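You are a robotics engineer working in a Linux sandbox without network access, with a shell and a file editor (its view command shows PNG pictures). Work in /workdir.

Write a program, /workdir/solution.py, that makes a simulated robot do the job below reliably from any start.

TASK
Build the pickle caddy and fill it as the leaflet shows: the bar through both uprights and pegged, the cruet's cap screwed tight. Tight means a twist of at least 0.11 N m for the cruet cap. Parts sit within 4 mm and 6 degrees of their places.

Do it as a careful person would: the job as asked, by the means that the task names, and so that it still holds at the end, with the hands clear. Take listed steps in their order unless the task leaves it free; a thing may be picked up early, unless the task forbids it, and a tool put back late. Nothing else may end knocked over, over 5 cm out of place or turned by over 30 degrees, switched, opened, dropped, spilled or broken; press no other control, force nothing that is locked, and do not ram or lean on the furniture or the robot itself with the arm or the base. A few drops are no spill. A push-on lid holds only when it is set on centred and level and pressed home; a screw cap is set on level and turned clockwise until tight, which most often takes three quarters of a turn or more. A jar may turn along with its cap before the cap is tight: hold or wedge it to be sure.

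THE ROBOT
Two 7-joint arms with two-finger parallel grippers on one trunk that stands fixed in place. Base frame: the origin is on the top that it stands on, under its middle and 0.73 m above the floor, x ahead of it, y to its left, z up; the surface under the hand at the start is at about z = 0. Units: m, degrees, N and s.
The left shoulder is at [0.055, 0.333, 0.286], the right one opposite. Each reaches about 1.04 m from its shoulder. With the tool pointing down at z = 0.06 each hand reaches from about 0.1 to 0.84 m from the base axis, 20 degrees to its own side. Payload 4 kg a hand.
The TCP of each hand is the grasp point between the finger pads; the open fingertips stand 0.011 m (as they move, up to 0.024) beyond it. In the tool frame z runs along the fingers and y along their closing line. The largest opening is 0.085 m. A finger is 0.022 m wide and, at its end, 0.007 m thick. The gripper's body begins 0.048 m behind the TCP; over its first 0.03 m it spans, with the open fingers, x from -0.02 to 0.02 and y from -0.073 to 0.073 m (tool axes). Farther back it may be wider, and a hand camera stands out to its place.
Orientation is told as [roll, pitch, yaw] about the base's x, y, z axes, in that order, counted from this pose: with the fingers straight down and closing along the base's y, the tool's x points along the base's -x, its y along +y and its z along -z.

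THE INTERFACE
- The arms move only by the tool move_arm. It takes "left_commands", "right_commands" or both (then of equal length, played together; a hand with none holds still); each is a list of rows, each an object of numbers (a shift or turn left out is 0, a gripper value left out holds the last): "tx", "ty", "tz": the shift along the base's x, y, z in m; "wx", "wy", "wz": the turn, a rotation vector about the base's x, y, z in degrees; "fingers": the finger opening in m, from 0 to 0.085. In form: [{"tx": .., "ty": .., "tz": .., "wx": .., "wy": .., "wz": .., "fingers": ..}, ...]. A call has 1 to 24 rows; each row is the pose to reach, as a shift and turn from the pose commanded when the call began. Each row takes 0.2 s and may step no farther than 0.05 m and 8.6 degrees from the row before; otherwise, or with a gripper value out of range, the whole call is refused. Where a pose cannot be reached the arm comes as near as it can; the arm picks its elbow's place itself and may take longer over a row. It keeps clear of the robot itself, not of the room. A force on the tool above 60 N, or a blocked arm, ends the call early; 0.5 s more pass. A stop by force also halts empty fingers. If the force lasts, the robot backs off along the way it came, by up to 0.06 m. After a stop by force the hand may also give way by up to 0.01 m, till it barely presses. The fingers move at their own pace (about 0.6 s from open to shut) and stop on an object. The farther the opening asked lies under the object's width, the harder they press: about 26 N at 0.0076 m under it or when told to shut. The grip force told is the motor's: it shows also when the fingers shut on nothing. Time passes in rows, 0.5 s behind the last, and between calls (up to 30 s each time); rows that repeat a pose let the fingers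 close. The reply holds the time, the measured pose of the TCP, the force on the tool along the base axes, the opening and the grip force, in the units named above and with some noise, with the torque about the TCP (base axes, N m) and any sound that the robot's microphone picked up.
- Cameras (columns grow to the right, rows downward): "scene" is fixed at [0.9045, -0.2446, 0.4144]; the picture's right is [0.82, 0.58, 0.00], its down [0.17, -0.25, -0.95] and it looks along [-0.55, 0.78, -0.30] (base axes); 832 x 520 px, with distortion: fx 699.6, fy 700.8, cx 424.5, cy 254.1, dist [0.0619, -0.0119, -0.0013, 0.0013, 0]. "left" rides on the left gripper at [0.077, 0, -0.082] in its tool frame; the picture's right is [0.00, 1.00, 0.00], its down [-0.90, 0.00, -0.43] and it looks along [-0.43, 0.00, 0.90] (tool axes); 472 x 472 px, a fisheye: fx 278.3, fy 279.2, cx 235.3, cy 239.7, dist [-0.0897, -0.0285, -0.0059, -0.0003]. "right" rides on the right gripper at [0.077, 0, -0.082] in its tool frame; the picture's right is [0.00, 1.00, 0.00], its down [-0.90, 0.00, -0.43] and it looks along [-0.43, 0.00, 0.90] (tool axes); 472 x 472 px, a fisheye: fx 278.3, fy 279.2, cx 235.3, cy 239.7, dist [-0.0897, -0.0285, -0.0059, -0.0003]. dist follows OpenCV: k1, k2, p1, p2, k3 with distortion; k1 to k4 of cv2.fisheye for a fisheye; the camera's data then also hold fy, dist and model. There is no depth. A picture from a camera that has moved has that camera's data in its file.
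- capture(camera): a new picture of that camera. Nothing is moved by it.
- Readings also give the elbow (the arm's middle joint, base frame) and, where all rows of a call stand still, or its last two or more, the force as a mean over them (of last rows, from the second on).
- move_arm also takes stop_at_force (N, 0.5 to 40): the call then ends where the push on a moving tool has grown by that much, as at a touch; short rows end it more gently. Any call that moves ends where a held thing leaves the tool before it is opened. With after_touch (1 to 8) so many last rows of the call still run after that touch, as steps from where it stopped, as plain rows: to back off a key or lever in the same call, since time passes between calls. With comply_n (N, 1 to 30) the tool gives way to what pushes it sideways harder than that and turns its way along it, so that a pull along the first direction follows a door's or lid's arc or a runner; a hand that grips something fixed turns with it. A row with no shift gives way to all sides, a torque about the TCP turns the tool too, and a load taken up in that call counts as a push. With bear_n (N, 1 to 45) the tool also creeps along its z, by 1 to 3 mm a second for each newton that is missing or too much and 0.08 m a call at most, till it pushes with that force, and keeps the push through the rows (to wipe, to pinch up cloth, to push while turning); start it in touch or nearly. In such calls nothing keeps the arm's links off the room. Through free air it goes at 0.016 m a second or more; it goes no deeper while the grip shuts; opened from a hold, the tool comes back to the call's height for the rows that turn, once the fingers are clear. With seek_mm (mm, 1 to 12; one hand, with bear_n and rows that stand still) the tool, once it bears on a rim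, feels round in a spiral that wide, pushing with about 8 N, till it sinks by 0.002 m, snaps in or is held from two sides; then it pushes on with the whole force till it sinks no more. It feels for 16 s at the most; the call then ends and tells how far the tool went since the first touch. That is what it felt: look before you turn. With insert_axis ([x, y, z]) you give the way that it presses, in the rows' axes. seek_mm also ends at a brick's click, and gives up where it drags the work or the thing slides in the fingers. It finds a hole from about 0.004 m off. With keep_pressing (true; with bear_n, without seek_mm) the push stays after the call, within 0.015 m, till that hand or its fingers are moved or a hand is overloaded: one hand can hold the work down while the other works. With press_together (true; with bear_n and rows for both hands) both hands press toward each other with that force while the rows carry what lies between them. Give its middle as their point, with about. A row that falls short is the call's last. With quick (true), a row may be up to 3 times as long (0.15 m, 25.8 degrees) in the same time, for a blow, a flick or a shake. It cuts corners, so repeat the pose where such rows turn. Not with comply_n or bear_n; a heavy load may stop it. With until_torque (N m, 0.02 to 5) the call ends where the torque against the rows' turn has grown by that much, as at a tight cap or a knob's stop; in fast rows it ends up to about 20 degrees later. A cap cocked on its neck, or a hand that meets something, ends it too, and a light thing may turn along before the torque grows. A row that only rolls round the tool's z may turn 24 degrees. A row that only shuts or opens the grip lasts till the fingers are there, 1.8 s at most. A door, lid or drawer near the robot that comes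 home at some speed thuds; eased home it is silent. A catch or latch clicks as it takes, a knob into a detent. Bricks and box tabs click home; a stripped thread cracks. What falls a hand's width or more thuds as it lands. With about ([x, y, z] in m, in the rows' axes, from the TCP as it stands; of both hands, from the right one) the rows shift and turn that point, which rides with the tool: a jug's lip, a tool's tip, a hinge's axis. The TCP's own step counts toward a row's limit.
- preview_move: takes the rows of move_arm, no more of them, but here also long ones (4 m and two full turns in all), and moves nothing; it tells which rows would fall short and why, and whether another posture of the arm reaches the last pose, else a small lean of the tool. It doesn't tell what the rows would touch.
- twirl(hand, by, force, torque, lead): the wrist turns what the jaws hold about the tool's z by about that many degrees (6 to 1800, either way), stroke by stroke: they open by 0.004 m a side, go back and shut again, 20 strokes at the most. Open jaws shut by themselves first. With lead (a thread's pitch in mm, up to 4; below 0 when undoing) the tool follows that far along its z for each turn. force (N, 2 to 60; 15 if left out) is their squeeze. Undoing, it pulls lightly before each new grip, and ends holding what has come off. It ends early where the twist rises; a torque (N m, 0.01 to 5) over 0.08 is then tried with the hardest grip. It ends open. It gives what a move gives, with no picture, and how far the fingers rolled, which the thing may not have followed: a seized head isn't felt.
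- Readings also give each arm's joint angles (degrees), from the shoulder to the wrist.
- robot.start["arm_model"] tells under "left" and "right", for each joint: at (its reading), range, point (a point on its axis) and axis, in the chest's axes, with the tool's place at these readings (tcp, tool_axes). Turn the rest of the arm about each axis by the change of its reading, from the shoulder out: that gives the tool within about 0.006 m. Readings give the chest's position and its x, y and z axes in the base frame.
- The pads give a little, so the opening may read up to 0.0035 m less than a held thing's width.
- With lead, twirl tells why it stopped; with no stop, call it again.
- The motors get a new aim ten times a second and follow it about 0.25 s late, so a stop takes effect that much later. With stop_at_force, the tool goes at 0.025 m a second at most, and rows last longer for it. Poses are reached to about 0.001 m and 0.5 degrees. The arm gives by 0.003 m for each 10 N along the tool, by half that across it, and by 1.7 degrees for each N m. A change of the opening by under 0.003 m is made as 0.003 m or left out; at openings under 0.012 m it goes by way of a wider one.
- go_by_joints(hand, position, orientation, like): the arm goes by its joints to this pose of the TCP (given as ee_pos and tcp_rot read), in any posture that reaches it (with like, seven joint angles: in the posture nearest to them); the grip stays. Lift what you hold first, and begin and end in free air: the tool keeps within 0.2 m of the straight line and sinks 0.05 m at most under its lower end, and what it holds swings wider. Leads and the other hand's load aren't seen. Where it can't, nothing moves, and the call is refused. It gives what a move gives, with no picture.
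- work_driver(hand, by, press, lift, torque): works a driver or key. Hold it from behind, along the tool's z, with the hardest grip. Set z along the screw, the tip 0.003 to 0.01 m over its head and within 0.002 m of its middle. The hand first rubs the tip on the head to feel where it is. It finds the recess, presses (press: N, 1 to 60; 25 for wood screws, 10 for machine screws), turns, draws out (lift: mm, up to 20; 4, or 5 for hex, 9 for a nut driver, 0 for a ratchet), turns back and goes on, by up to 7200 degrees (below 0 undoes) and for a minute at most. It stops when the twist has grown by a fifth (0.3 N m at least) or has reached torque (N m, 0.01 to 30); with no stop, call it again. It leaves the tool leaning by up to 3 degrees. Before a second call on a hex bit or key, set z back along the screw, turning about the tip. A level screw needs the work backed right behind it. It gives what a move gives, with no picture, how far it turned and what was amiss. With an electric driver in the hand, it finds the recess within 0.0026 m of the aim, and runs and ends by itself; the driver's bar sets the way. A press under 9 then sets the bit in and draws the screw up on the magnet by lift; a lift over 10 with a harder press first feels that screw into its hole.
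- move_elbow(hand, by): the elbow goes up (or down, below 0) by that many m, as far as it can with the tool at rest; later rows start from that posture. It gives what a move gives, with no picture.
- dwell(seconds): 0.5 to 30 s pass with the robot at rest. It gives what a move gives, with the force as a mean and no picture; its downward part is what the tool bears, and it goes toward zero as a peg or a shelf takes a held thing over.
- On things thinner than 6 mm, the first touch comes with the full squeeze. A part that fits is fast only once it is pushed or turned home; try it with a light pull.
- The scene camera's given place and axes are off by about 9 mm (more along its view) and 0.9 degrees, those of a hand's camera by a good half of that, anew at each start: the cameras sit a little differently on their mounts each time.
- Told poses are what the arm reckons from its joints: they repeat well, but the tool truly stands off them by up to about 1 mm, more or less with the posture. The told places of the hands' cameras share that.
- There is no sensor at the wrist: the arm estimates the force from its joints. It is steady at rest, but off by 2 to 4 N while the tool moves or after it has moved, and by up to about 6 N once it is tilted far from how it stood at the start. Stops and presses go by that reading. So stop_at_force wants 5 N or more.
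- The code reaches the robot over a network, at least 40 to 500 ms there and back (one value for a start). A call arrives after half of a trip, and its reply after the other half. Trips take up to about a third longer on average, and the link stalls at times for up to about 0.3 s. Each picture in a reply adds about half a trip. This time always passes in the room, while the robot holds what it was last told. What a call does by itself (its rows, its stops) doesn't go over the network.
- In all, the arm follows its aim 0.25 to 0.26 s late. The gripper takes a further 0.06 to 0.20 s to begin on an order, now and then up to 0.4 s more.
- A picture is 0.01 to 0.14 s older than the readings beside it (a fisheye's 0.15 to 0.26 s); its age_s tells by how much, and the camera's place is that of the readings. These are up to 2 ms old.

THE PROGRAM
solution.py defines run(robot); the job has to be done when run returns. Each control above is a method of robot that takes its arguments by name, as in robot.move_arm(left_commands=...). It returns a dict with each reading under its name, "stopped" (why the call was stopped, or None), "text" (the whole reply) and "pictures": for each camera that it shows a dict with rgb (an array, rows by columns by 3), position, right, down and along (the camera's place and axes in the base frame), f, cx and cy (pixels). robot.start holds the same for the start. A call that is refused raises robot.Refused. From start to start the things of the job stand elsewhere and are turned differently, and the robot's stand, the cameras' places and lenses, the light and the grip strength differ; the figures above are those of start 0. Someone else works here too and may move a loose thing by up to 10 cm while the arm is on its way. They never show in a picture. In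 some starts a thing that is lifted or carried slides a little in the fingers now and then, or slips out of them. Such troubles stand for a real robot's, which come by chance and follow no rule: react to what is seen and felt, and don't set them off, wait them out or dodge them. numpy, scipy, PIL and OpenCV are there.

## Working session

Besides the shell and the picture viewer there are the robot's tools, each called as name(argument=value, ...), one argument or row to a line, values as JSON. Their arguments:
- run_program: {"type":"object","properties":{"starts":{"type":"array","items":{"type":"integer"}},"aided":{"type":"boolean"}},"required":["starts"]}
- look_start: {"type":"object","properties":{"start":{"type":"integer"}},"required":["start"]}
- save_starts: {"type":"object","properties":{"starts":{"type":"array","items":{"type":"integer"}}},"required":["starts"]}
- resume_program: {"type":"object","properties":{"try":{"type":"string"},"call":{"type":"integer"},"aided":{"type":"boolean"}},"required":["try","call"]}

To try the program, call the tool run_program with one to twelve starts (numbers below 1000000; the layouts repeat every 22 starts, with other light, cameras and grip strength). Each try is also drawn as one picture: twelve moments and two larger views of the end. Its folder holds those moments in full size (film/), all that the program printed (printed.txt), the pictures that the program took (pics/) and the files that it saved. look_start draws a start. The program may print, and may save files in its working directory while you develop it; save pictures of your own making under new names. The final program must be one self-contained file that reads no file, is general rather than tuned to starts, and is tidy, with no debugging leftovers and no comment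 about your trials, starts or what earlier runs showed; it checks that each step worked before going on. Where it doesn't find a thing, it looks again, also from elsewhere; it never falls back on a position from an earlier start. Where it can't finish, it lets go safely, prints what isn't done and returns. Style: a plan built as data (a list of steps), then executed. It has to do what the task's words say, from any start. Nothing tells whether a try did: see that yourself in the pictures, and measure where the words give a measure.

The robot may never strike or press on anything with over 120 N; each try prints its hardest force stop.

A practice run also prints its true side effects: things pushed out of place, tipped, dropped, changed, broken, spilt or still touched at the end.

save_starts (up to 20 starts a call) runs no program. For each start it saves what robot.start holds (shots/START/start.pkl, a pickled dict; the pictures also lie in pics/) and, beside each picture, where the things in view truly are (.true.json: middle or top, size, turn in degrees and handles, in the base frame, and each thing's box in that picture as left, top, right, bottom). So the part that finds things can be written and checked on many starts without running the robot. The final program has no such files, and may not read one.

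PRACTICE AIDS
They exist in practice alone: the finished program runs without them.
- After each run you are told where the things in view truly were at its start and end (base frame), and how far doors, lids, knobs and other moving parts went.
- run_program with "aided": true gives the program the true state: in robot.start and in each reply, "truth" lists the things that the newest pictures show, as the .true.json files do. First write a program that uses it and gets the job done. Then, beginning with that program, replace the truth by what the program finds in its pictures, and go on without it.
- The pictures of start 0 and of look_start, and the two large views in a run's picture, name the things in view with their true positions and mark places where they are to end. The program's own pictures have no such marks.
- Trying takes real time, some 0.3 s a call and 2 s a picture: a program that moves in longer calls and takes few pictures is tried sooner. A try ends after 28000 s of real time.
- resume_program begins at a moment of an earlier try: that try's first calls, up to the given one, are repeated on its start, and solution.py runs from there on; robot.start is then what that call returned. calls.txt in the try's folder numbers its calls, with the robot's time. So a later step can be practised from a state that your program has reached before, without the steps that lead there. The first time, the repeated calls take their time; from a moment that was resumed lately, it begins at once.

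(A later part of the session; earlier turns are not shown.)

View /workdir/pics/scenes0.png

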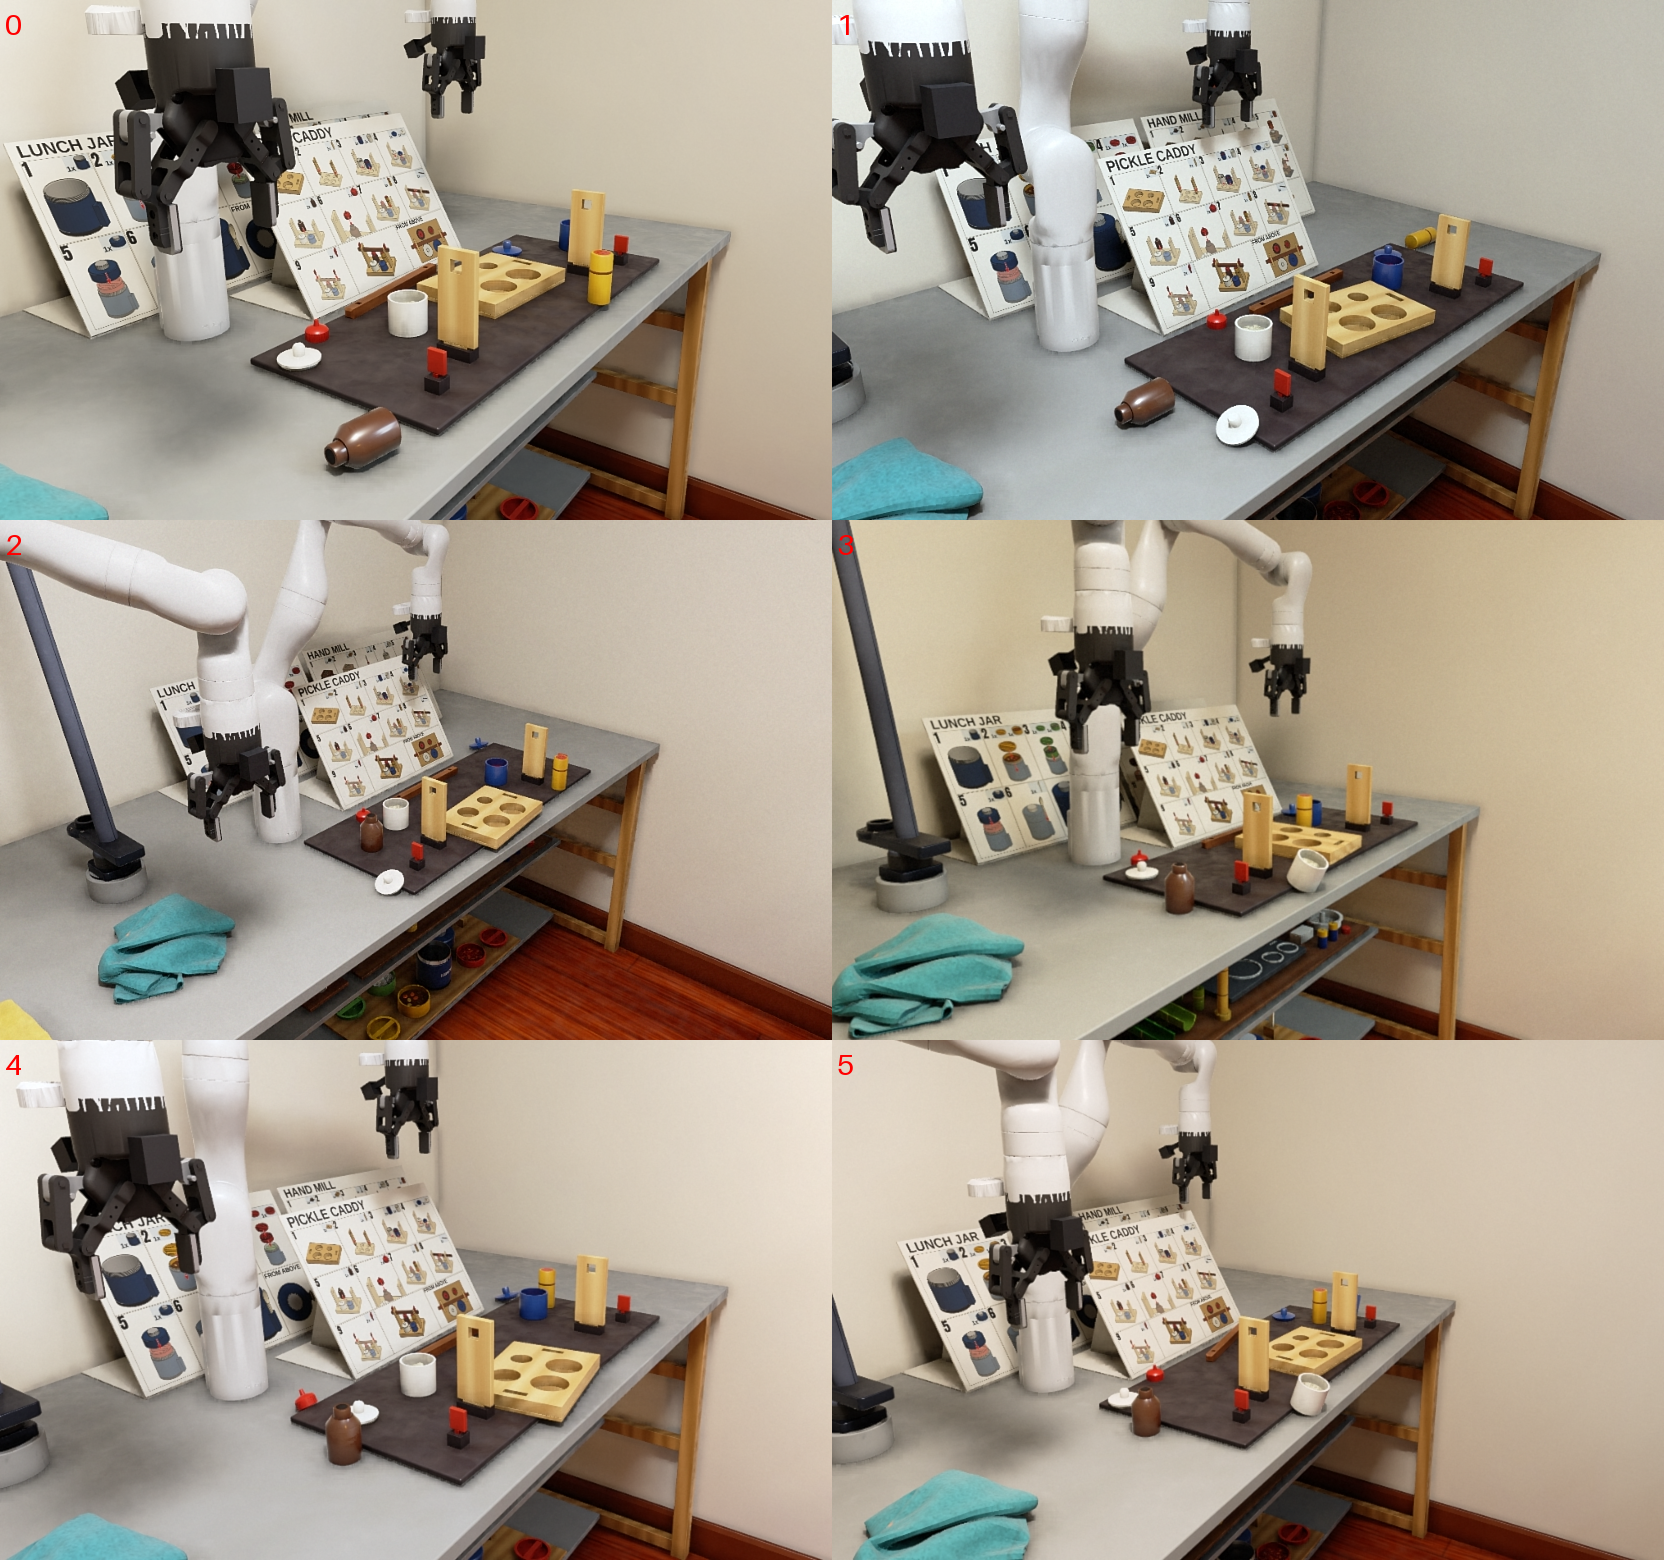

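View /workdir/pics/scenes1.png

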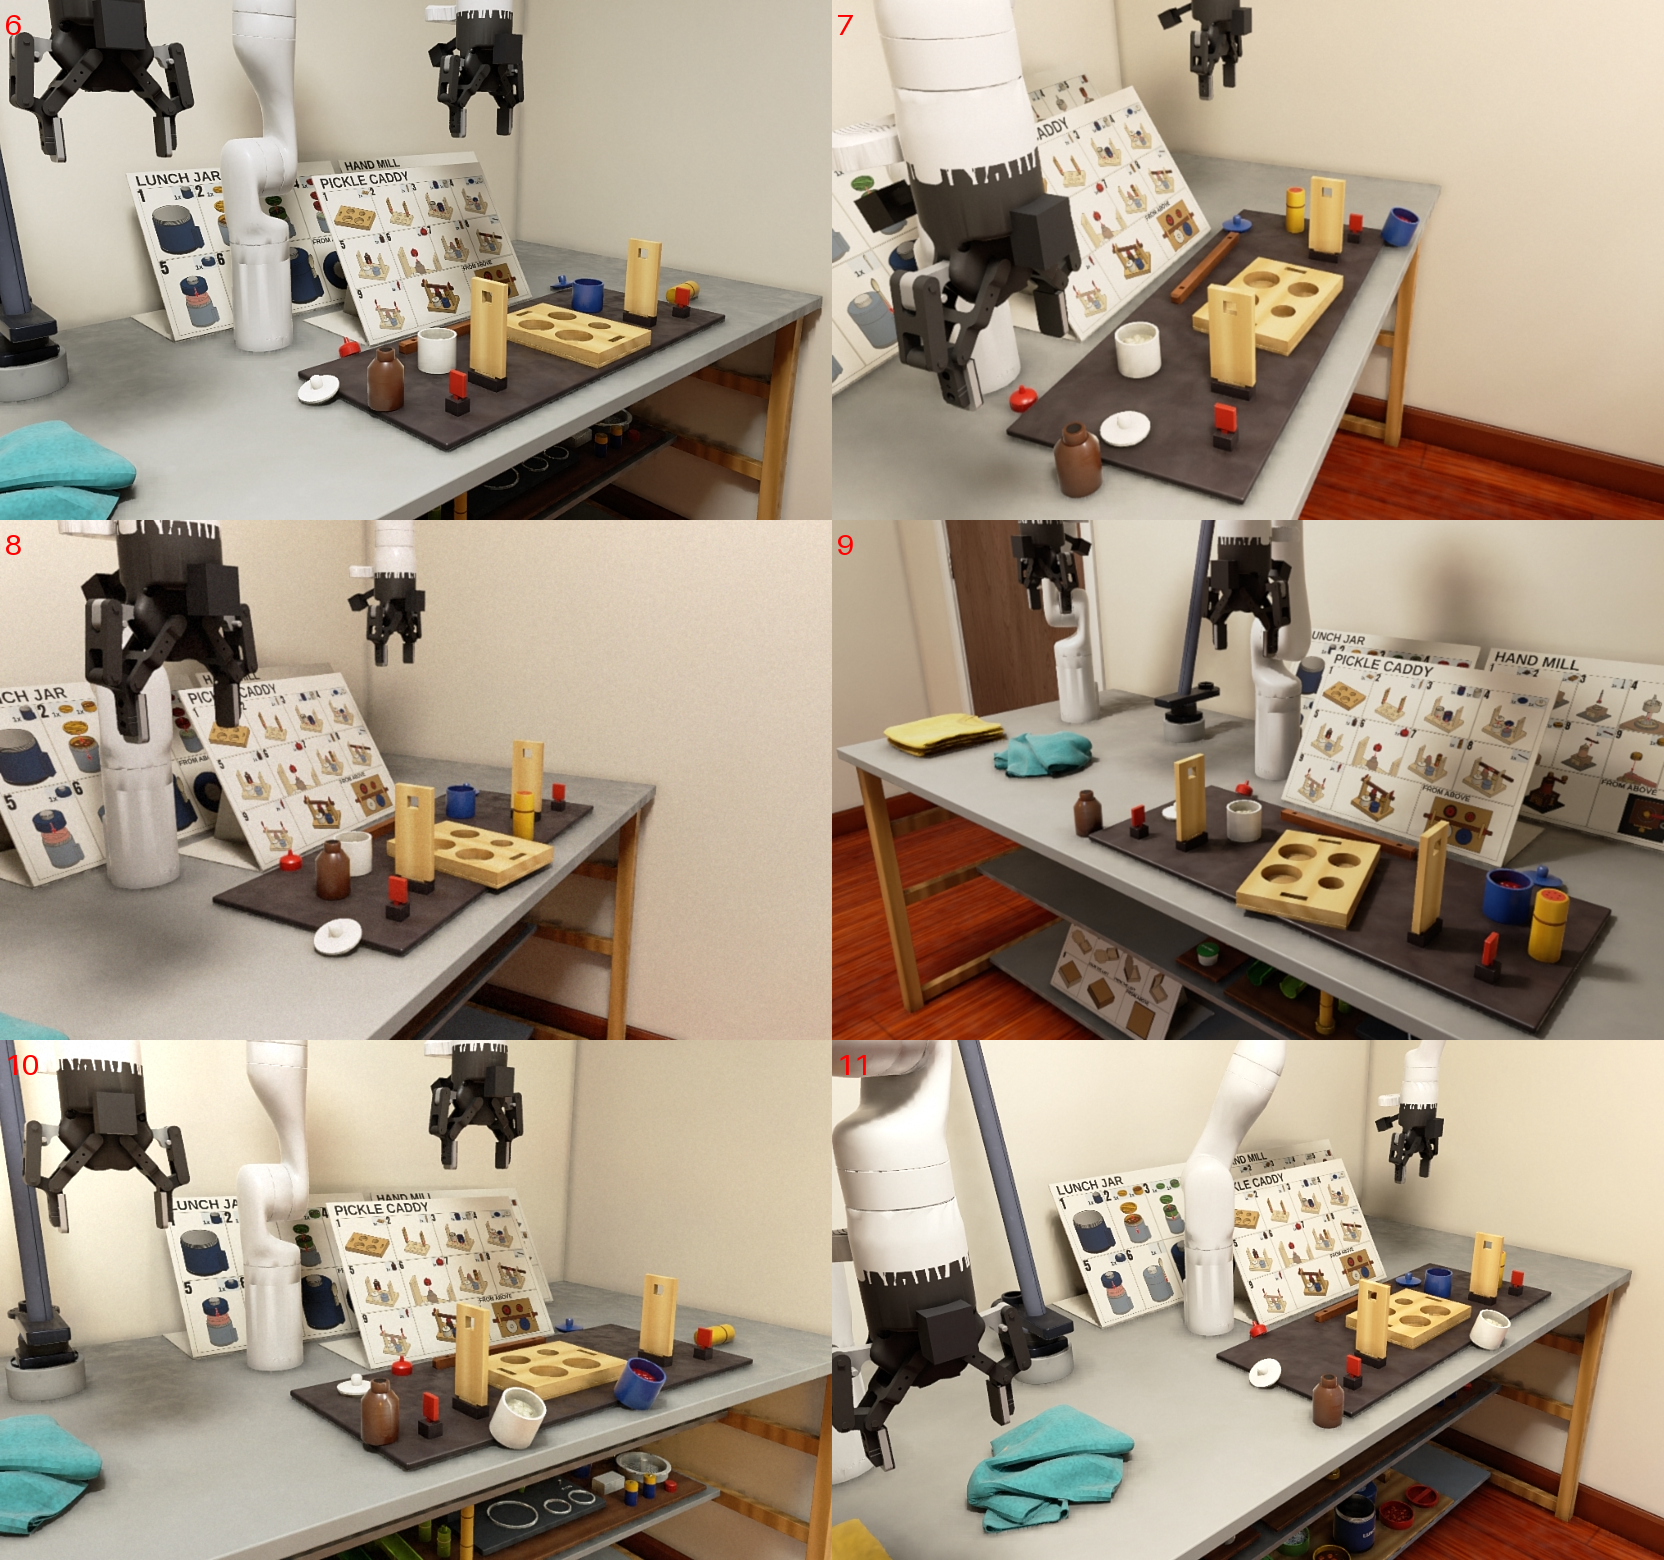

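```bash
cd /workdir; cat > tab2.py <<'E'
import json,glob,pickle,sys
import numpy as np
short={'caddy base':'base','white pickle crock':'Wcrock','blue pickle crock':'Bcrock','soy cruet':'cruet','chilli shaker':'shaker','caddy upright':'up','locking peg':'peg','carrying bar':'bar','white crock lid':'Wlid','blue crock lid':'Blid','cruet cap':'cap','pickle caddy leaflet':'leaf','black board':'board'}
for s in map(int,sys.argv[1:]):
    th={}
    for c in ['scene','left','right']:
        for t in json.load(open(f'shots/{s}/pics/000_{c}.true.json'))['things']:
            th[(t['name'],tuple(t['centre']))]=t
    o=[]
    for k in sorted(th):
        t=th[k]
        if k[0] in short:
            n=short[k[0]]
            if n in('up','peg') and any(x.startswith(n) for x in o): continue
            o.append('%s(%d,%d,%d%s%s)'%(n,*[round(1000*x) for x in t['centre']],' y%d'%t['yaw'] if n in('base','bar','board') or t['tilt'] else '',' T%d'%t['tilt'] if t['tilt'] else ''))
        elif 'shirt' not in k[0] and 'leaflet' not in k[0]: o.append('['+k[0]+str(k[1])+']')
    print(s,' '.join(o))
E
python3 tab2.py $(seq 9 21)
```

```text
9 board(370,650,15 y90) Blid(194,911,16 y26 T7) Bcrock(325,907,38) base(415,665,24 y18) up(440,450,85) bar(260,620,20 y-89) shaker(386,975,52) cap(206,366,20 y-123 T31) peg(470,360,38) leaf(88,643,133) cruet(497,265,37) Wlid(372,352,25) Wcrock(360,491,38)
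10 board(371,643,15 y91) Blid(178,914,13) Bcrock(535,678,34 y76 T23) base(391,643,24 y91) up(436,844,85) bar(261,640,20 y91) shaker(396,1072,17 y-1 T90) cap(253,460,26) peg(464,935,38) leaf(95,650,133) cruet(453,298,49) Wlid(293,356,25) Wcrock(538,443,35 y120 T26)
11 board(321,600,15 y91) Blid(215,787,25) Bcrock(298,772,38) base(341,600,24 y91) up(386,801,85) bar(211,598,20 y91) shaker(358,904,52) cap(164,355,21 y170 T36) peg(414,892,38) leaf(45,600,133) cruet(455,216,37) Wlid(303,233,23 y-4 T33) Wcrock(491,632,33 y32 T17)
12 board(359,651,15 y90) Blid(201,926,23 y174 T32) Bcrock(302,821,38) base(452,703,24 y-104) up(428,851,85) bar(249,650,20 y90) shaker(215,999,52) cap(153,344,12 y-27 T133) peg(458,941,38) cruet(483,213,23 y1 T90) Wlid(324,356,25) Wcrock(348,510,38)
13 Blid(136,860,13) Bcrock(335,935,38) base(405,593,24 y-75) up(390,400,85) bar(210,600,20 y90) shaker(456,762,52) cap(172,646,26) peg(420,310,38) leaf(41,601,133) cruet(248,320,49) Wlid(301,223,20 y-168 T19) Wcrock(469,256,38)
14 board(378,647,15 y90) Blid(193,917,13) Bcrock(300,1023,34 y-39 T22) base(417,687,24 y7) up(447,847,85) bar(268,647,20 y90) shaker(321,930,52) cap(182,408,14) peg(477,937,38) leaf(95,650,133) cruet(319,215,23 y-2 T90) Wlid(267,360,25) Wcrock(363,462,38)
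15 board(370,650,15 y90) Blid(244,970,25) Bcrock(541,632,33 y-60 T18) base(390,650,24 y90) up(440,450,85) bar(242,671,20 y93) shaker(349,834,52) cap(206,353,20 y71 T30) peg(470,360,38) leaf(102,646,133) cruet(392,228,23 y-177 T90) Wlid(489,268,19 y11 T17) Wcrock(367,423,38)
16 board(373,647,15 y89) Blid(236,947,25) Bcrock(332,833,38) base(391,623,24 y179) up(438,445,85) bar(263,649,20 y89) shaker(462,890,52) cap(219,377,26) peg(466,354,38) leaf(97,628,133) cruet(497,297,49) Wlid(402,337,25) Wcrock(363,445,38)
17 board(370,650,15 y90) Blid(195,935,16 y143 T7) Bcrock(512,855,38) base(421,609,24 y-111) up(440,450,85) bar(260,650,20 y90) shaker(305,872,52) cap(178,366,14) peg(470,360,38) leaf(94,660,133) cruet(464,233,23 y0 T90) Wlid(336,268,19 y-175 T17) Wcrock(543,427,32 y-115 T17)
18 board(325,663,15 y89) Blid(195,973,25) Bcrock(270,886,38) base(408,648,24 y94) up(392,462,85) bar(215,665,20 y89) shaker(261,811,52) cap(155,358,20 y-38 T29) peg(420,372,38) leaf(50,698,133) cruet(244,377,49) Wlid(353,285,20 y-45 T19) Wcrock(277,479,38)
19 board(385,650,15 y90) Blid(254,942,25) Bcrock(346,1032,32 y69 T17) base(405,650,24 y90) up(454,449,85) bar(257,602,20 y-100) shaker(379,908,52) cap(235,339,26) peg(483,359,38) leaf(92,622,133) cruet(418,220,23 y174 T90) Wlid(344,330,25) Wcrock(529,615,38)
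20 board(370,650,15 y90) Blid(226,939,25) Bcrock(452,1022,35 y-66 T27) base(390,650,24 y90) up(440,450,85) bar(266,605,20 y-86) shaker(420,899,52) cap(178,372,14) peg(470,360,38) leaf(89,632,133) cruet(360,328,49) Wlid(495,273,20 y0 T19) Wcrock(515,585,38)
21 board(370,550,15 y90) Blid(288,779,25) Bcrock(541,803,33 y151 T18) base(390,550,24 y90) up(440,350,85) bar(260,550,20 y90) shaker(512,894,52) cap(225,281,26) peg(470,260,38) leaf(91,643,133) cruet(474,167,37) Wlid(378,244,25) Wcrock(347,347,38)
```

```bash
cd /workdir; cat > solution.py <<'E'
import numpy as np, pickle, time
from scipy.spatial.transform import Rotation as Ro
R0=np.diag([-1.,1,-1])
def rot(rpy): return Ro.from_euler('xyz',rpy,degrees=True).as_matrix()@R0
def run(robot):
    st={'r':robot.start}
    print([m for m in dir(robot) if not m.startswith('_')])
    log=[]
    def go(p,rpy,f=None):
        r=st['r']; p0=np.array(r['left_ee_pos']); Ra=rot(r['left_tcp_rot'])
        d=np.array(p)-p0; w=Ro.from_matrix(rot(rpy)@Ra.T).as_rotvec(degrees=True)
        n=int(max(1,np.ceil(np.linalg.norm(d)/0.045),np.ceil(np.linalg.norm(w)/8)))
        rows=[dict(tx=d[0]*k/n,ty=d[1]*k/n,tz=d[2]*k/n,wx=w[0]*k/n,wy=w[1]*k/n,wz=w[2]*k/n) for k in range(1,n+1)]
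        t=time.time()
        st['r']=r=robot.move_arm(left_commands=rows)
        print(r['text'],list(r.get('pictures',{})),time.time()-t)
    def cap(c='left'):
        t=time.time()
        r=robot.capture(camera=c); print('cap',r['text'],list(r),time.time()-t)
        log.append(r)
    go([0.35,0.65,0.30],[0,0,0]); cap()
    go([0.35,0.65,0.30],[0,0,-90]); cap()
    go([0.30,0.65,0.30],[0,0,-175]); cap()
    go([0.22,0.65,0.25],[0,20,-175]); cap()
    go([0.17,0.55,0.22],[0,20,-175]); cap()
    go([0.17,0.65,0.22],[0,20,-175]); cap()
    go([0.17,0.76,0.22],[0,20,-175]); cap()
    go([0.20,0.76,0.13],[0,25,-175]); cap()
    go([0.20,0.65,0.13],[0,25,-175]); cap()
    go([0.20,0.55,0.13],[0,25,-175]); cap()
    pickle.dump(log,open('log.pkl','wb'))
E
```

```text
(no output)
```

run_program(
  starts=[0],
  aided=true,
)

```text
start 0: the program ran to its end; ended at 25 s after 20 calls; force stops 0; side effects: none; picture: runs/004_start0/film.png
truly, at the start (base frame, m): caddy base middle [0.35, 0.693, 0.024], turned 86.0 degrees; white pickle crock middle [0.337, 0.479, 0.038], turned -11.0 degrees; blue pickle crock middle [0.362, 0.98, 0.038], turned 179.0 degrees; soy cruet middle [0.479, 0.212, 0.023], turned -10.0 degrees; chilli shaker middle [0.514, 0.738, 0.052], turned 63.0 degrees; caddy upright middle [0.44, 0.45, 0.085], turned 90.0 degrees; locking peg middle [0.47, 0.36, 0.038], turned 90.0 degrees; caddy upright middle [0.44, 0.85, 0.085], turned 90.0 degrees; locking peg middle [0.47, 0.94, 0.038], turned 90.0 degrees; carrying bar middle [0.228, 0.587, 0.02], turned 95.0 degrees; white crock lid middle [0.285, 0.317, 0.025], turned 106.0 degrees; blue crock lid middle [0.274, 0.875, 0.025], turned 106.0 degrees; cruet cap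 middle [0.249, 0.386, 0.026], turned 41.0 degrees; pickle caddy leaflet middle [0.089, 0.653, 0.133], turned 91.0 degrees; teal t-shirt middle [0.328, -0.09, 0.022], its own corners (two of the hem, then the upper outer ends) [[0.379, -0.067, 0.003], [0.324, -0.096, 0.002], [0.296, -0.028, 0.001], [0.372, -0.205, 0.002]], the middle of its top edge [0.283, -0.125, 0.002], 22% lying open; black board middle [0.37, 0.65, 0.015], turned 90.0 degrees
truly, at the end (base frame, m): caddy base middle [0.35, 0.693, 0.024], turned 86.0 degrees; white pickle crock middle [0.337, 0.479, 0.038], turned -11.0 degrees; blue pickle crock middle [0.362, 0.98, 0.038], turned 179.0 degrees; soy cruet middle [0.479, 0.212, 0.023], turned -10.0 degrees; chilli shaker middle [0.514, 0.738, 0.052], turned 63.0 degrees; caddy upright middle [0.44, 0.45, 0.085], turned 90.0 degrees; locking peg middle [0.47, 0.36, 0.038], turned 90.0 degrees; caddy upright middle [0.44, 0.85, 0.085], turned 90.0 degrees; locking peg middle [0.47, 0.94, 0.038], turned 90.0 degrees; carrying bar middle [0.228, 0.587, 0.02], turned 95.0 degrees; white crock lid middle [0.285, 0.317, 0.025], turned 106.0 degrees; blue crock lid middle [0.274, 0.875, 0.025], turned 106.0 degrees; cruet cap middle [0.249, 0.386, 0.026], turned 41.0 degrees; pickle caddy leaflet middle [0.089, 0.653, 0.133], turned 91.0 degrees; black board middle [0.37, 0.65, 0.015], turned 90.0 degrees; teal t-shirt middle [0.328, -0.09, 0.022], its own corners (two of the hem, then the upper outer ends) [[0.379, -0.067, 0.003], [0.324, -0.096, 0.002], [0.296, -0.028, 0.001], [0.372, -0.205, 0.002]], the middle of its top edge [0.283, -0.125, 0.002], 22% lying open
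eft_tcp_rot: [0.0, 25.1, -175.1]
left_wrist_force: [-2.9, -0.5, -1.0]
left_torque: [0.12, -0.46, 0.06]
left_opening: 0.0852
left_grip_force: 0.0
left_joint angles: [-102.2, 32.1, -18.9, 108.4, -23.7, 39.5, 99.7]
left_elbow: [0.0069, 0.5462, 0.6431]
right_ee_pos: [0.4513, 0.0887, 0.2712]
right_tcp_rot: [0.0, 0.0, 0.0]
right_wrist_force: [0.0, 0.0, 0.1]
right_torque: [-0.02, 0.01, 0.0]
right_opening: 0.0852
right_grip_force: 0.1
right_joint angles: [48.7, 38.1, 4.2, 58.5, -2.6, 83.4, 134.8]
right_elbow: [0.2361, -0.1379, 0.6171]
left joints allow a turn about the tool's z of: [160.0, -310.0]
chest position: [-0.0001, 0.0001, 0.2857]
chest axes: [[1.0, 0.0, 0.0], [0.0, 1.0, 0.0], [0.0, 0.0, 1.0]] [] 2.780668020248413
cap taken ['stopped', 'text', 'taken', 'truth', 'pictures'] 1.292912244796753
t: 22.5
left_ee_pos: [0.1997, 0.6498, 0.1303]
left_tcp_rot: [-0.3, 25.1, -175.1]
left_wrist_force: [-1.8, 2.0, -2.6]
left_torque: [-0.11, -0.41, -0.08]
left_opening: 0.0852
left_grip_force: 0.1
left_joint angles: [-108.7, 22.8, -25.6, 128.2, -31.1, 30.0, 107.1]
left_elbow: [0.0032, 0.48, 0.675]
right_ee_pos: [0.4514, 0.0887, 0.2709]
right_tcp_rot: [0.0, 0.0, 0.0]
right_wrist_force: [0.2, 0.0, 0.1]
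right_torque: [-0.02, 0.03, 0.0]
right_opening: 0.0852
right_grip_force: 0.0
right_joint angles: [48.7, 38.2, 4.2, 58.4, -2.6, 83.5, 134.8]
right_elbow: [0.2361, -0.138, 0.616]
left joints allow a turn about the tool's z of: [170.0, -310.0]
chest position: [-0.0001, 0.0001, 0.2857]
chest axes: [[1.0, 0.0, 0.0], [0.0, 1.0, 0.0], [0.0, 0.0, 1.0]] [] 2.3978686332702637
cap taken ['stopped', 'text', 'taken', 'truth', 'pictures'] 1.3198304176330566
t: 24.5
left_ee_pos: [0.1999, 0.5493, 0.1297]
left_tcp_rot: [0.0, 24.6, -175.0]
left_wrist_force: [-3.1, -0.3, -1.3]
left_torque: [0.06, -0.31, -0.11]
left_opening: 0.0852
left_grip_force: 0.1
left_joint angles: [-116.0, 14.2, -33.9, 144.2, -42.0, 24.6, 116.8]
left_elbow: [0.0112, 0.4171, 0.6948]
right_ee_pos: [0.4513, 0.0887, 0.2709]
right_tcp_rot: [0.0, 0.0, 0.0]
right_wrist_force: [0.1, -0.1, 0.1]
right_torque: [-0.01, 0.02, 0.0]
right_opening: 0.0852
right_grip_force: 0.1
right_joint angles: [48.7, 38.2, 4.2, 58.4, -2.6, 83.5, 134.8]
right_elbow: [0.2361, -0.138, 0.616]
left joints allow a turn about the tool's z of: [220.0, -300.0]
chest position: [-0.0001, 0.0001, 0.2857]
chest axes: [[1.0, 0.0, 0.0], [0.0, 1.0, 0.0], [0.0, 0.0, 1.0]] [] 2.441648006439209
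cap taken ['stopped', 'text', 'taken', 'truth', 'pictures'] 1.71817946434021
```

```bash
cd /workdir/runs/004_start0; ls -R . | head -60; head -30 printed.txt; cat calls.txt | head; python3 -c "
import pickle,cv2,numpy as np
L=pickle.load(open('log.pkl','rb'))
print(L[0].keys(), L[0]['pictures']['left'].keys(), L[0]['truth'][:2])
ims=[r['pictures']['left']['rgb'] for r in L]
W=np.vstack([np.hstack(ims[0:4])])
cv2.imwrite('/workdir/pics/a.png',W[...,::-1])
for i in range(4,10):
    ims[i]=cv2.resize(ims[i][::-1,::-1],None,fx=1.5,fy=1.5,interpolation=cv2.INTER_CUBIC)
cv2.imwrite('/workdir/pics/b.png',np.vstack([np.hstack(ims[4:7]),np.hstack(ims[7:10])])[...,::-1])
"
```

```text
.:
calls.txt
film
film.png
log.pkl
pics
printed.txt
solution.py

./film:
00_0s.png
01_0s.png
02_7s.png
03_7s.png
04_13s.png
05_13s.png
06_19s.png
07_19s.png
08_24s.png
09_24s.png
10_25s.png
11_25s.png

./pics:
000_left.json
000_left.png
000_right.json
000_right.png
000_scene.json
000_scene.png
002_left.json
002_left.png
005_left.json
005_left.png
007_left.json
007_left.png
010_left.json
010_left.png
012_left.json
012_left.png
014_left.json
014_left.png
017_left.json
017_left.png
019_left.json
019_left.png
021_left.json
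021_left.png
024_left.json
024_left.png
['Refused', 'start']
t: 2.5
left_ee_pos: [0.3493, 0.6509, 0.2994]
left_tcp_rot: [0.0, 0.0, 0.0]
left_wrist_force: [-2.3, -1.1, -0.2]
left_torque: [0.22, -0.19, 0.11]
left_opening: 0.0852
left_grip_force: 0.1
left_joint angles: [-35.2, 17.8, 17.8, 87.2, -5.5, 76.0, -126.4]
left_elbow: [0.1628, 0.41, 0.6859]
right_ee_pos: [0.4513, 0.0888, 0.2711]
right_tcp_rot: [0.0, 0.0, 0.0]
right_wrist_force: [0.1, 0.0, 0.0]
right_torque: [0.0, 0.03, 0.0]
right_opening: 0.0852
right_grip_force: 0.0
right_joint angles: [48.7, 38.2, 4.2, 58.4, -2.6, 83.5, 134.8]
right_elbow: [0.2361, -0.1382, 0.616]
left joints allow a turn about the tool's z of: [360.0, -50.0]
chest position: [-0.0001, 0.0001, 0.2857]
chest axes: [[1.0, 0.0, 0.0], [0.0, 1.0, 0.0], [0.0, 0.0, 1.0]] [] 3.307854413986206
cap taken ['stopped', 'text', 'taken', 'truth', 'pictures'] 1.1888740062713623
t: 7.0
left_ee_pos: [0.3505, 0.6493, 0.3007]
left_tcp_rot: [-0.1, 0.1, -90.2]
left_wrist_force: [-1.8, -1.3, -0.2]
left_torque: [0.26, -0.19, -0.02]
left_opening: 0.0852
left_grip_force: 0.1
left_joint angles: [-47.2, 17.5, 0.8, 86.7, -0.1, 75.8, -41.9]
1 2.5 s move_arm
2 2.8 s capture
3 7.0 s move_arm
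4 7.3 s capture
5 10.6 s move_arm
6 10.9 s capture
7 12.7 s move_arm
8 13.0 s capture
9 14.6 s move_arm
10 15.0 s capture
dict_keys(['stopped', 'text', 'taken', 'truth', 'pictures']) dict_keys(['position', 'right', 'down', 'along', 'f', 'cx', 'cy', 'fy', 'dist', 'model', 'age_s', 'rgb']) [{'name': 'caddy base', 'centre': [0.35, 0.693, 0.024], 'size': [0.21, 0.15, 0.024], 'yaw': 86.0, 'tilt': 0, 'foot_top_z': [0.012, 0.036]}, {'name': 'white pickle crock', 'centre': [0.337, 0.479, 0.038], 'size': [0.056, 0.056, 0.052], 'yaw': -11.0, 'tilt': 0, 'foot_top_z': [0.012, 0.064]}]
```

View /workdir/pics/a.png

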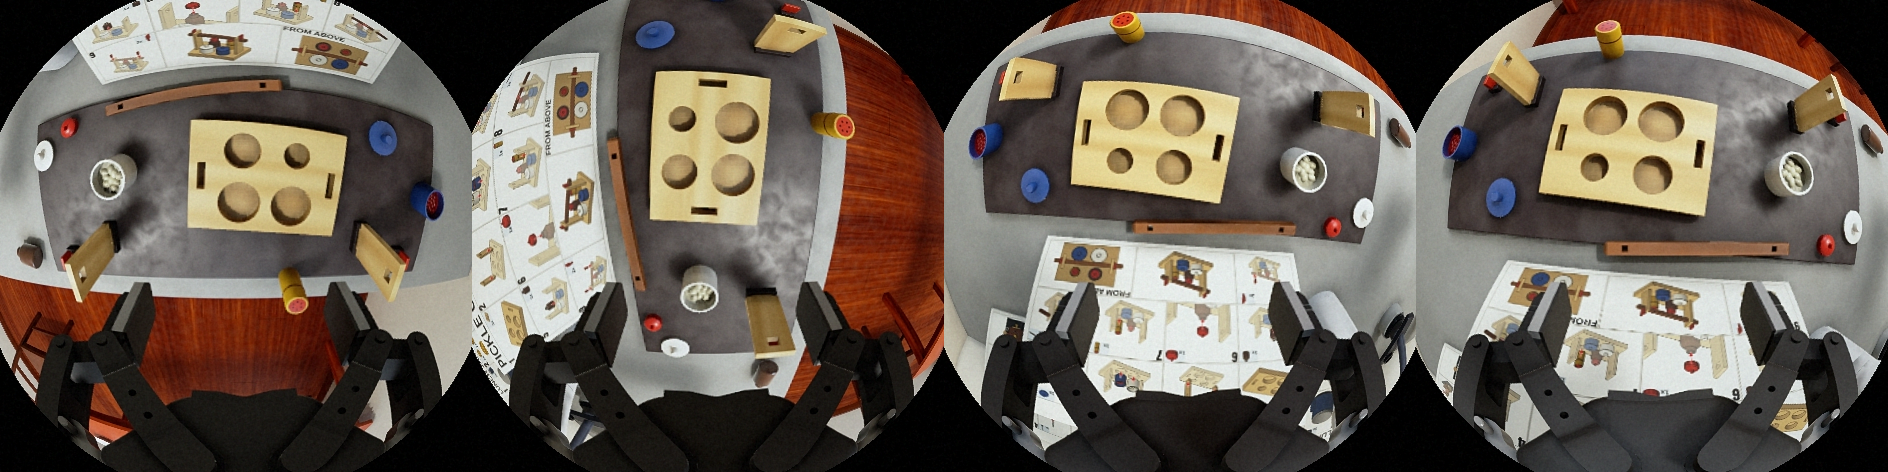

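View /workdir/pics/b.png

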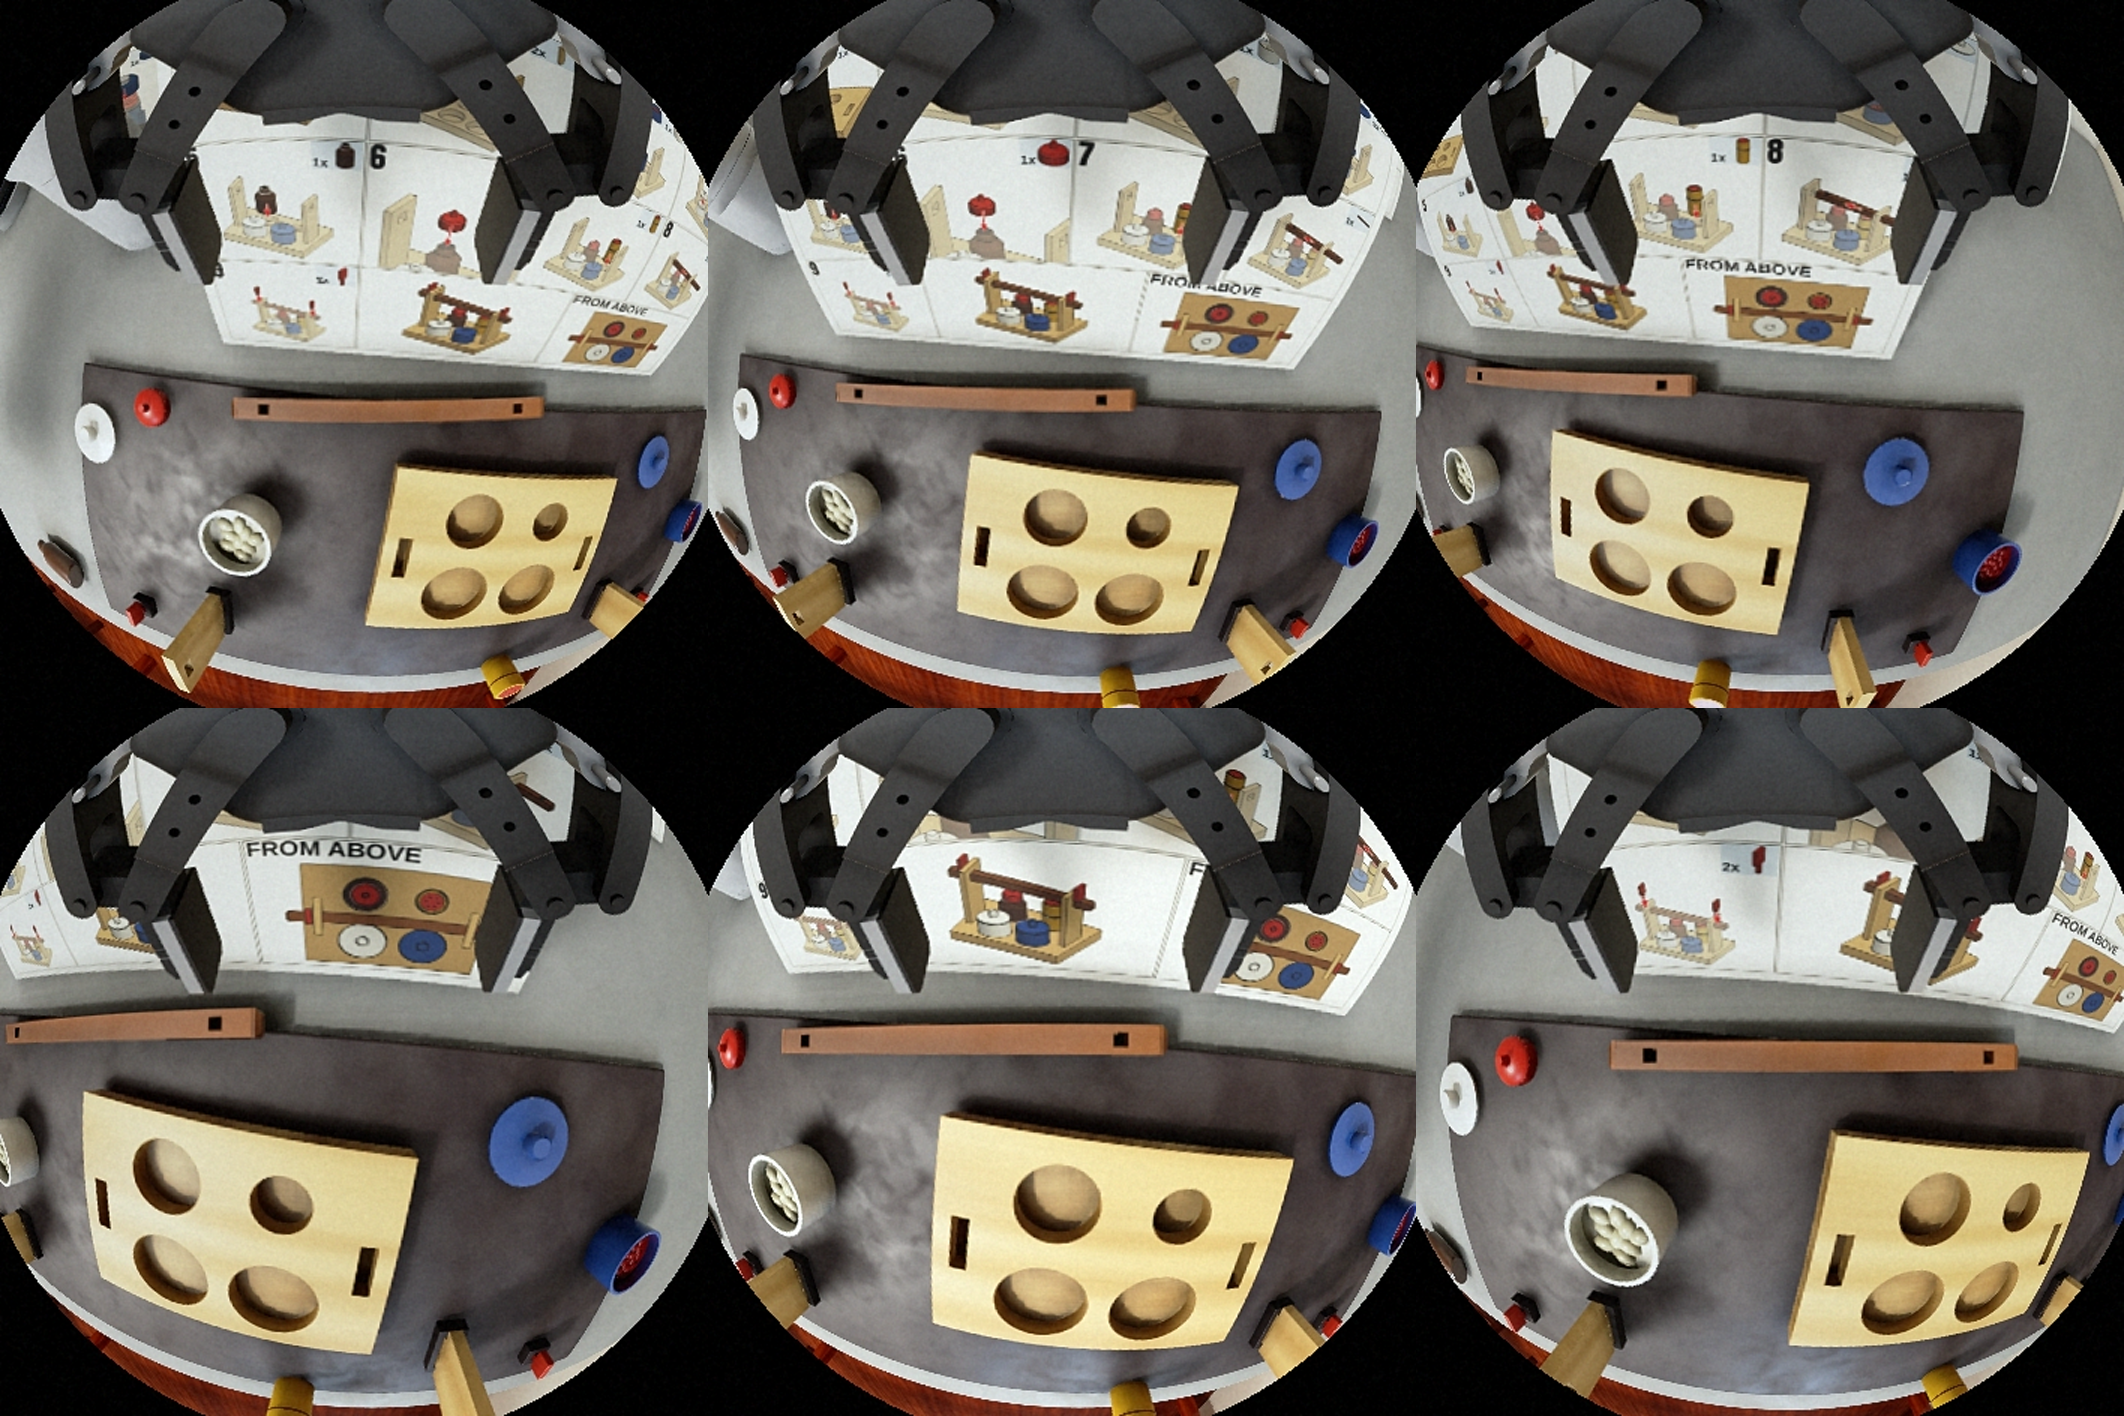

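View /workdir/runs/004_start0/film.png

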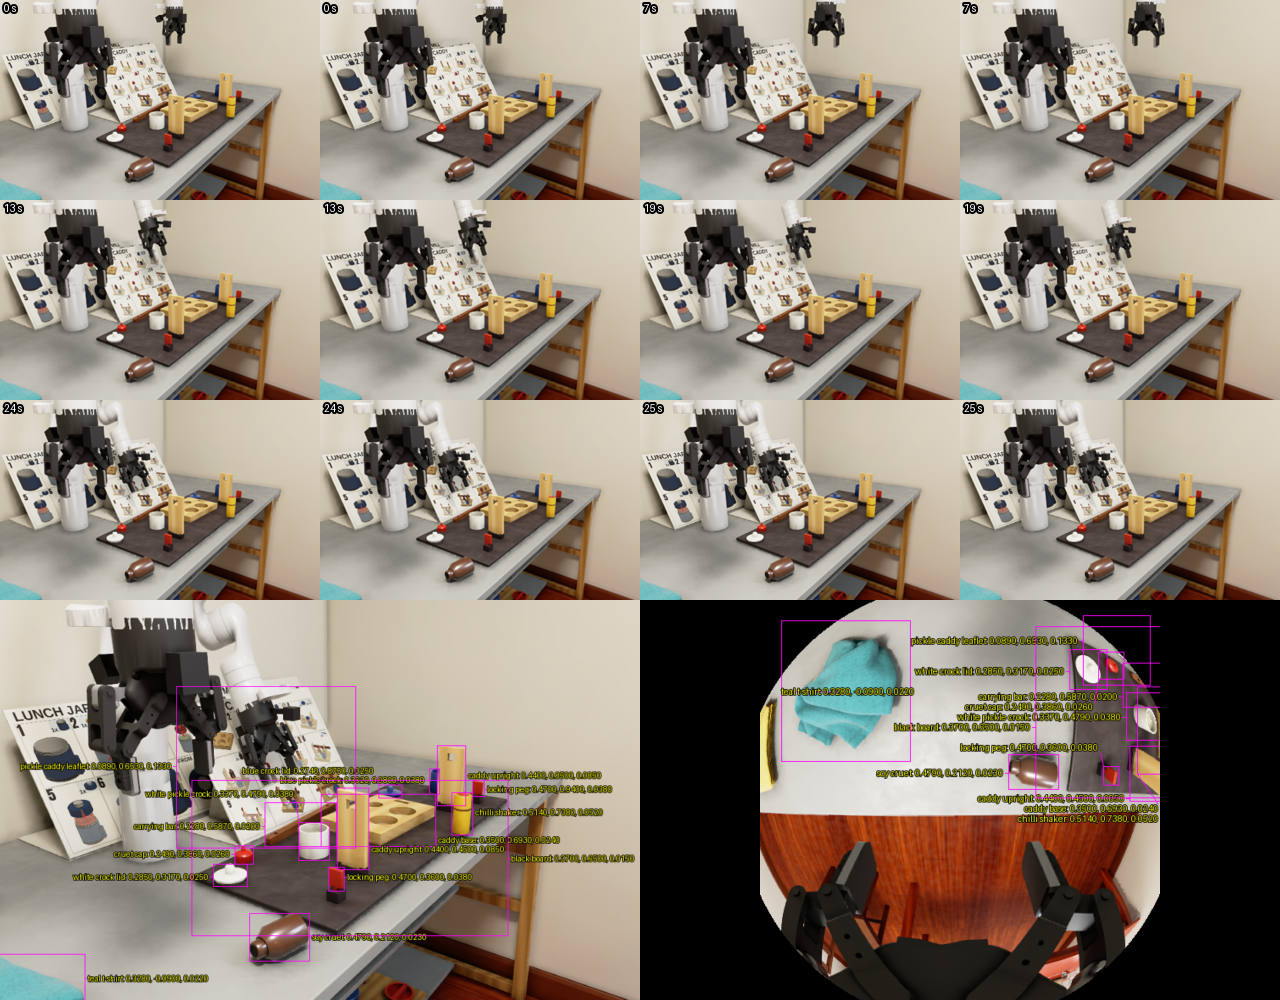

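```bash
mkdir -p /workdir/dev; cd /workdir; cat > dev/mini.py <<'E'
import numpy as np, pickle, time
from scipy.spatial.transform import Rotation as Ro
R0=np.diag([-1.,1,-1])
def rot(rpy): return Ro.from_euler('xyz',rpy,degrees=True).as_matrix()@R0
class H:
    def __init__(s,robot,side,log):
        s.robot=robot; s.side=side; s.r=robot.start; s.sync(); s.log=log
    def sync(s):
        s.p=np.array(s.r[s.side+'_ee_pos']); s.R=rot(s.r[s.side+'_tcp_rot'])
    def go(s,p=None,rpy=None,f=None,hold=0,step=0.045,R=None,**kw):
        p=s.p if p is None else np.array(p,float)
        if R is None: R=s.R if rpy is None else rot(rpy)
        d=p-s.p; w=Ro.from_matrix(R@s.R.T).as_rotvec(degrees=True)
        n=int(max(1,np.ceil(np.linalg.norm(d)/step),np.ceil(np.linalg.norm(w)/8)))
        if n+hold>24:
            s.go(s.p+d/2,R=Ro.from_rotvec(w/2,degrees=True).as_matrix()@s.R,f=f,step=step,**kw)
            return s.go(p,R=R,f=f,hold=hold,step=step,**kw)
        rows=[dict(tx=d[0]*k/n,ty=d[1]*k/n,tz=d[2]*k/n,wx=w[0]*k/n,wy=w[1]*k/n,wz=w[2]*k/n) for k in list(range(1,n+1))+[n]*hold]
        if f is not None:
            for r in rows: r['fingers']=f
        s.r=r=s.robot.move_arm(**{s.side+'_commands':rows},**kw)
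        s.p,s.R=p,R
        e=np.array(r[s.side+'_ee_pos'])-p
        print(s.side,'t',r['t'],np.round(p,4),'err',np.round(e*1000,1),r[s.side+'_tcp_rot'],'F',r[s.side+'_wrist_force'],'op',r[s.side+'_opening'],r[s.side+'_grip_force'],r[s.side+'_joint angles'],r['stopped'])
        extra=[l for l in r['text'].split('\n') if not l.startswith(('left_','right_','t:','chest','left joints','right joints'))]
        if extra: print('   ',extra)
        if r['stopped'] or np.linalg.norm(e)>0.004: s.sync()
        return r
    def cap(s,tag,c=None):
        c=c or s.side
        r=s.robot.capture(camera=c)
        s.log.append(dict(tag=tag,cam=c,pic=r['pictures'][c],truth=r.get('truth'),read=s.r))
        return r
def truth(robot):
    T={}
    for t in robot.start['truth']: T.setdefault(t['name'],[]).append(t)
    for k in T: T[k].sort(key=lambda t:t['centre'][1])
    return T
E
cat > dev/e1.py <<'E'
def run(robot):
    log=[]; L=H(robot,'left',log); Rr=H(robot,'right',log); T=truth(robot)
    # calibration views of the base
    b=np.array(T['caddy base'][0]['centre'])
    for yaw,z,pitch in [(0,0.2,0),(-60,0.2,0),(-120,0.22,0),(-180,0.2,0),(-240,0.22,0),(-180,0.12,0),(-90,0.3,0)]:
        R=rot([0,pitch,yaw]); p=b*[1,1,0]+[0,0,z]-R[:,0]*0.03
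        if z<0.15: L.go([p[0],p[1],0.22],R=R)
        L.go(p,R=R,hold=2); L.cap('base')
        if z<0.15: L.go([p[0],p[1],0.22],R=R)
    # right hand: level, pointing along +y, camera looking level
    Rr.go([0.45,0.0,0.30],[0,0,0])
    Rr.go([0.45,0.05,0.30],[0,0,-90])
    Rr.go([0.45,0.10,0.30],[0,0,-90])
    Rt=Ro.from_euler('x',65,degrees=True).as_matrix()@rot([0,0,-90])
    Rr.go([0.45,0.15,0.20],R=Rt,hold=2)
    r=Rr.cap('none'); c=r['pictures']['right']; print(c['position'],c['along'])
    pickle.dump(log,open('log.pkl','wb'))
E
cat dev/mini.py dev/e1.py > solution.py
```

```text
(no output)
```

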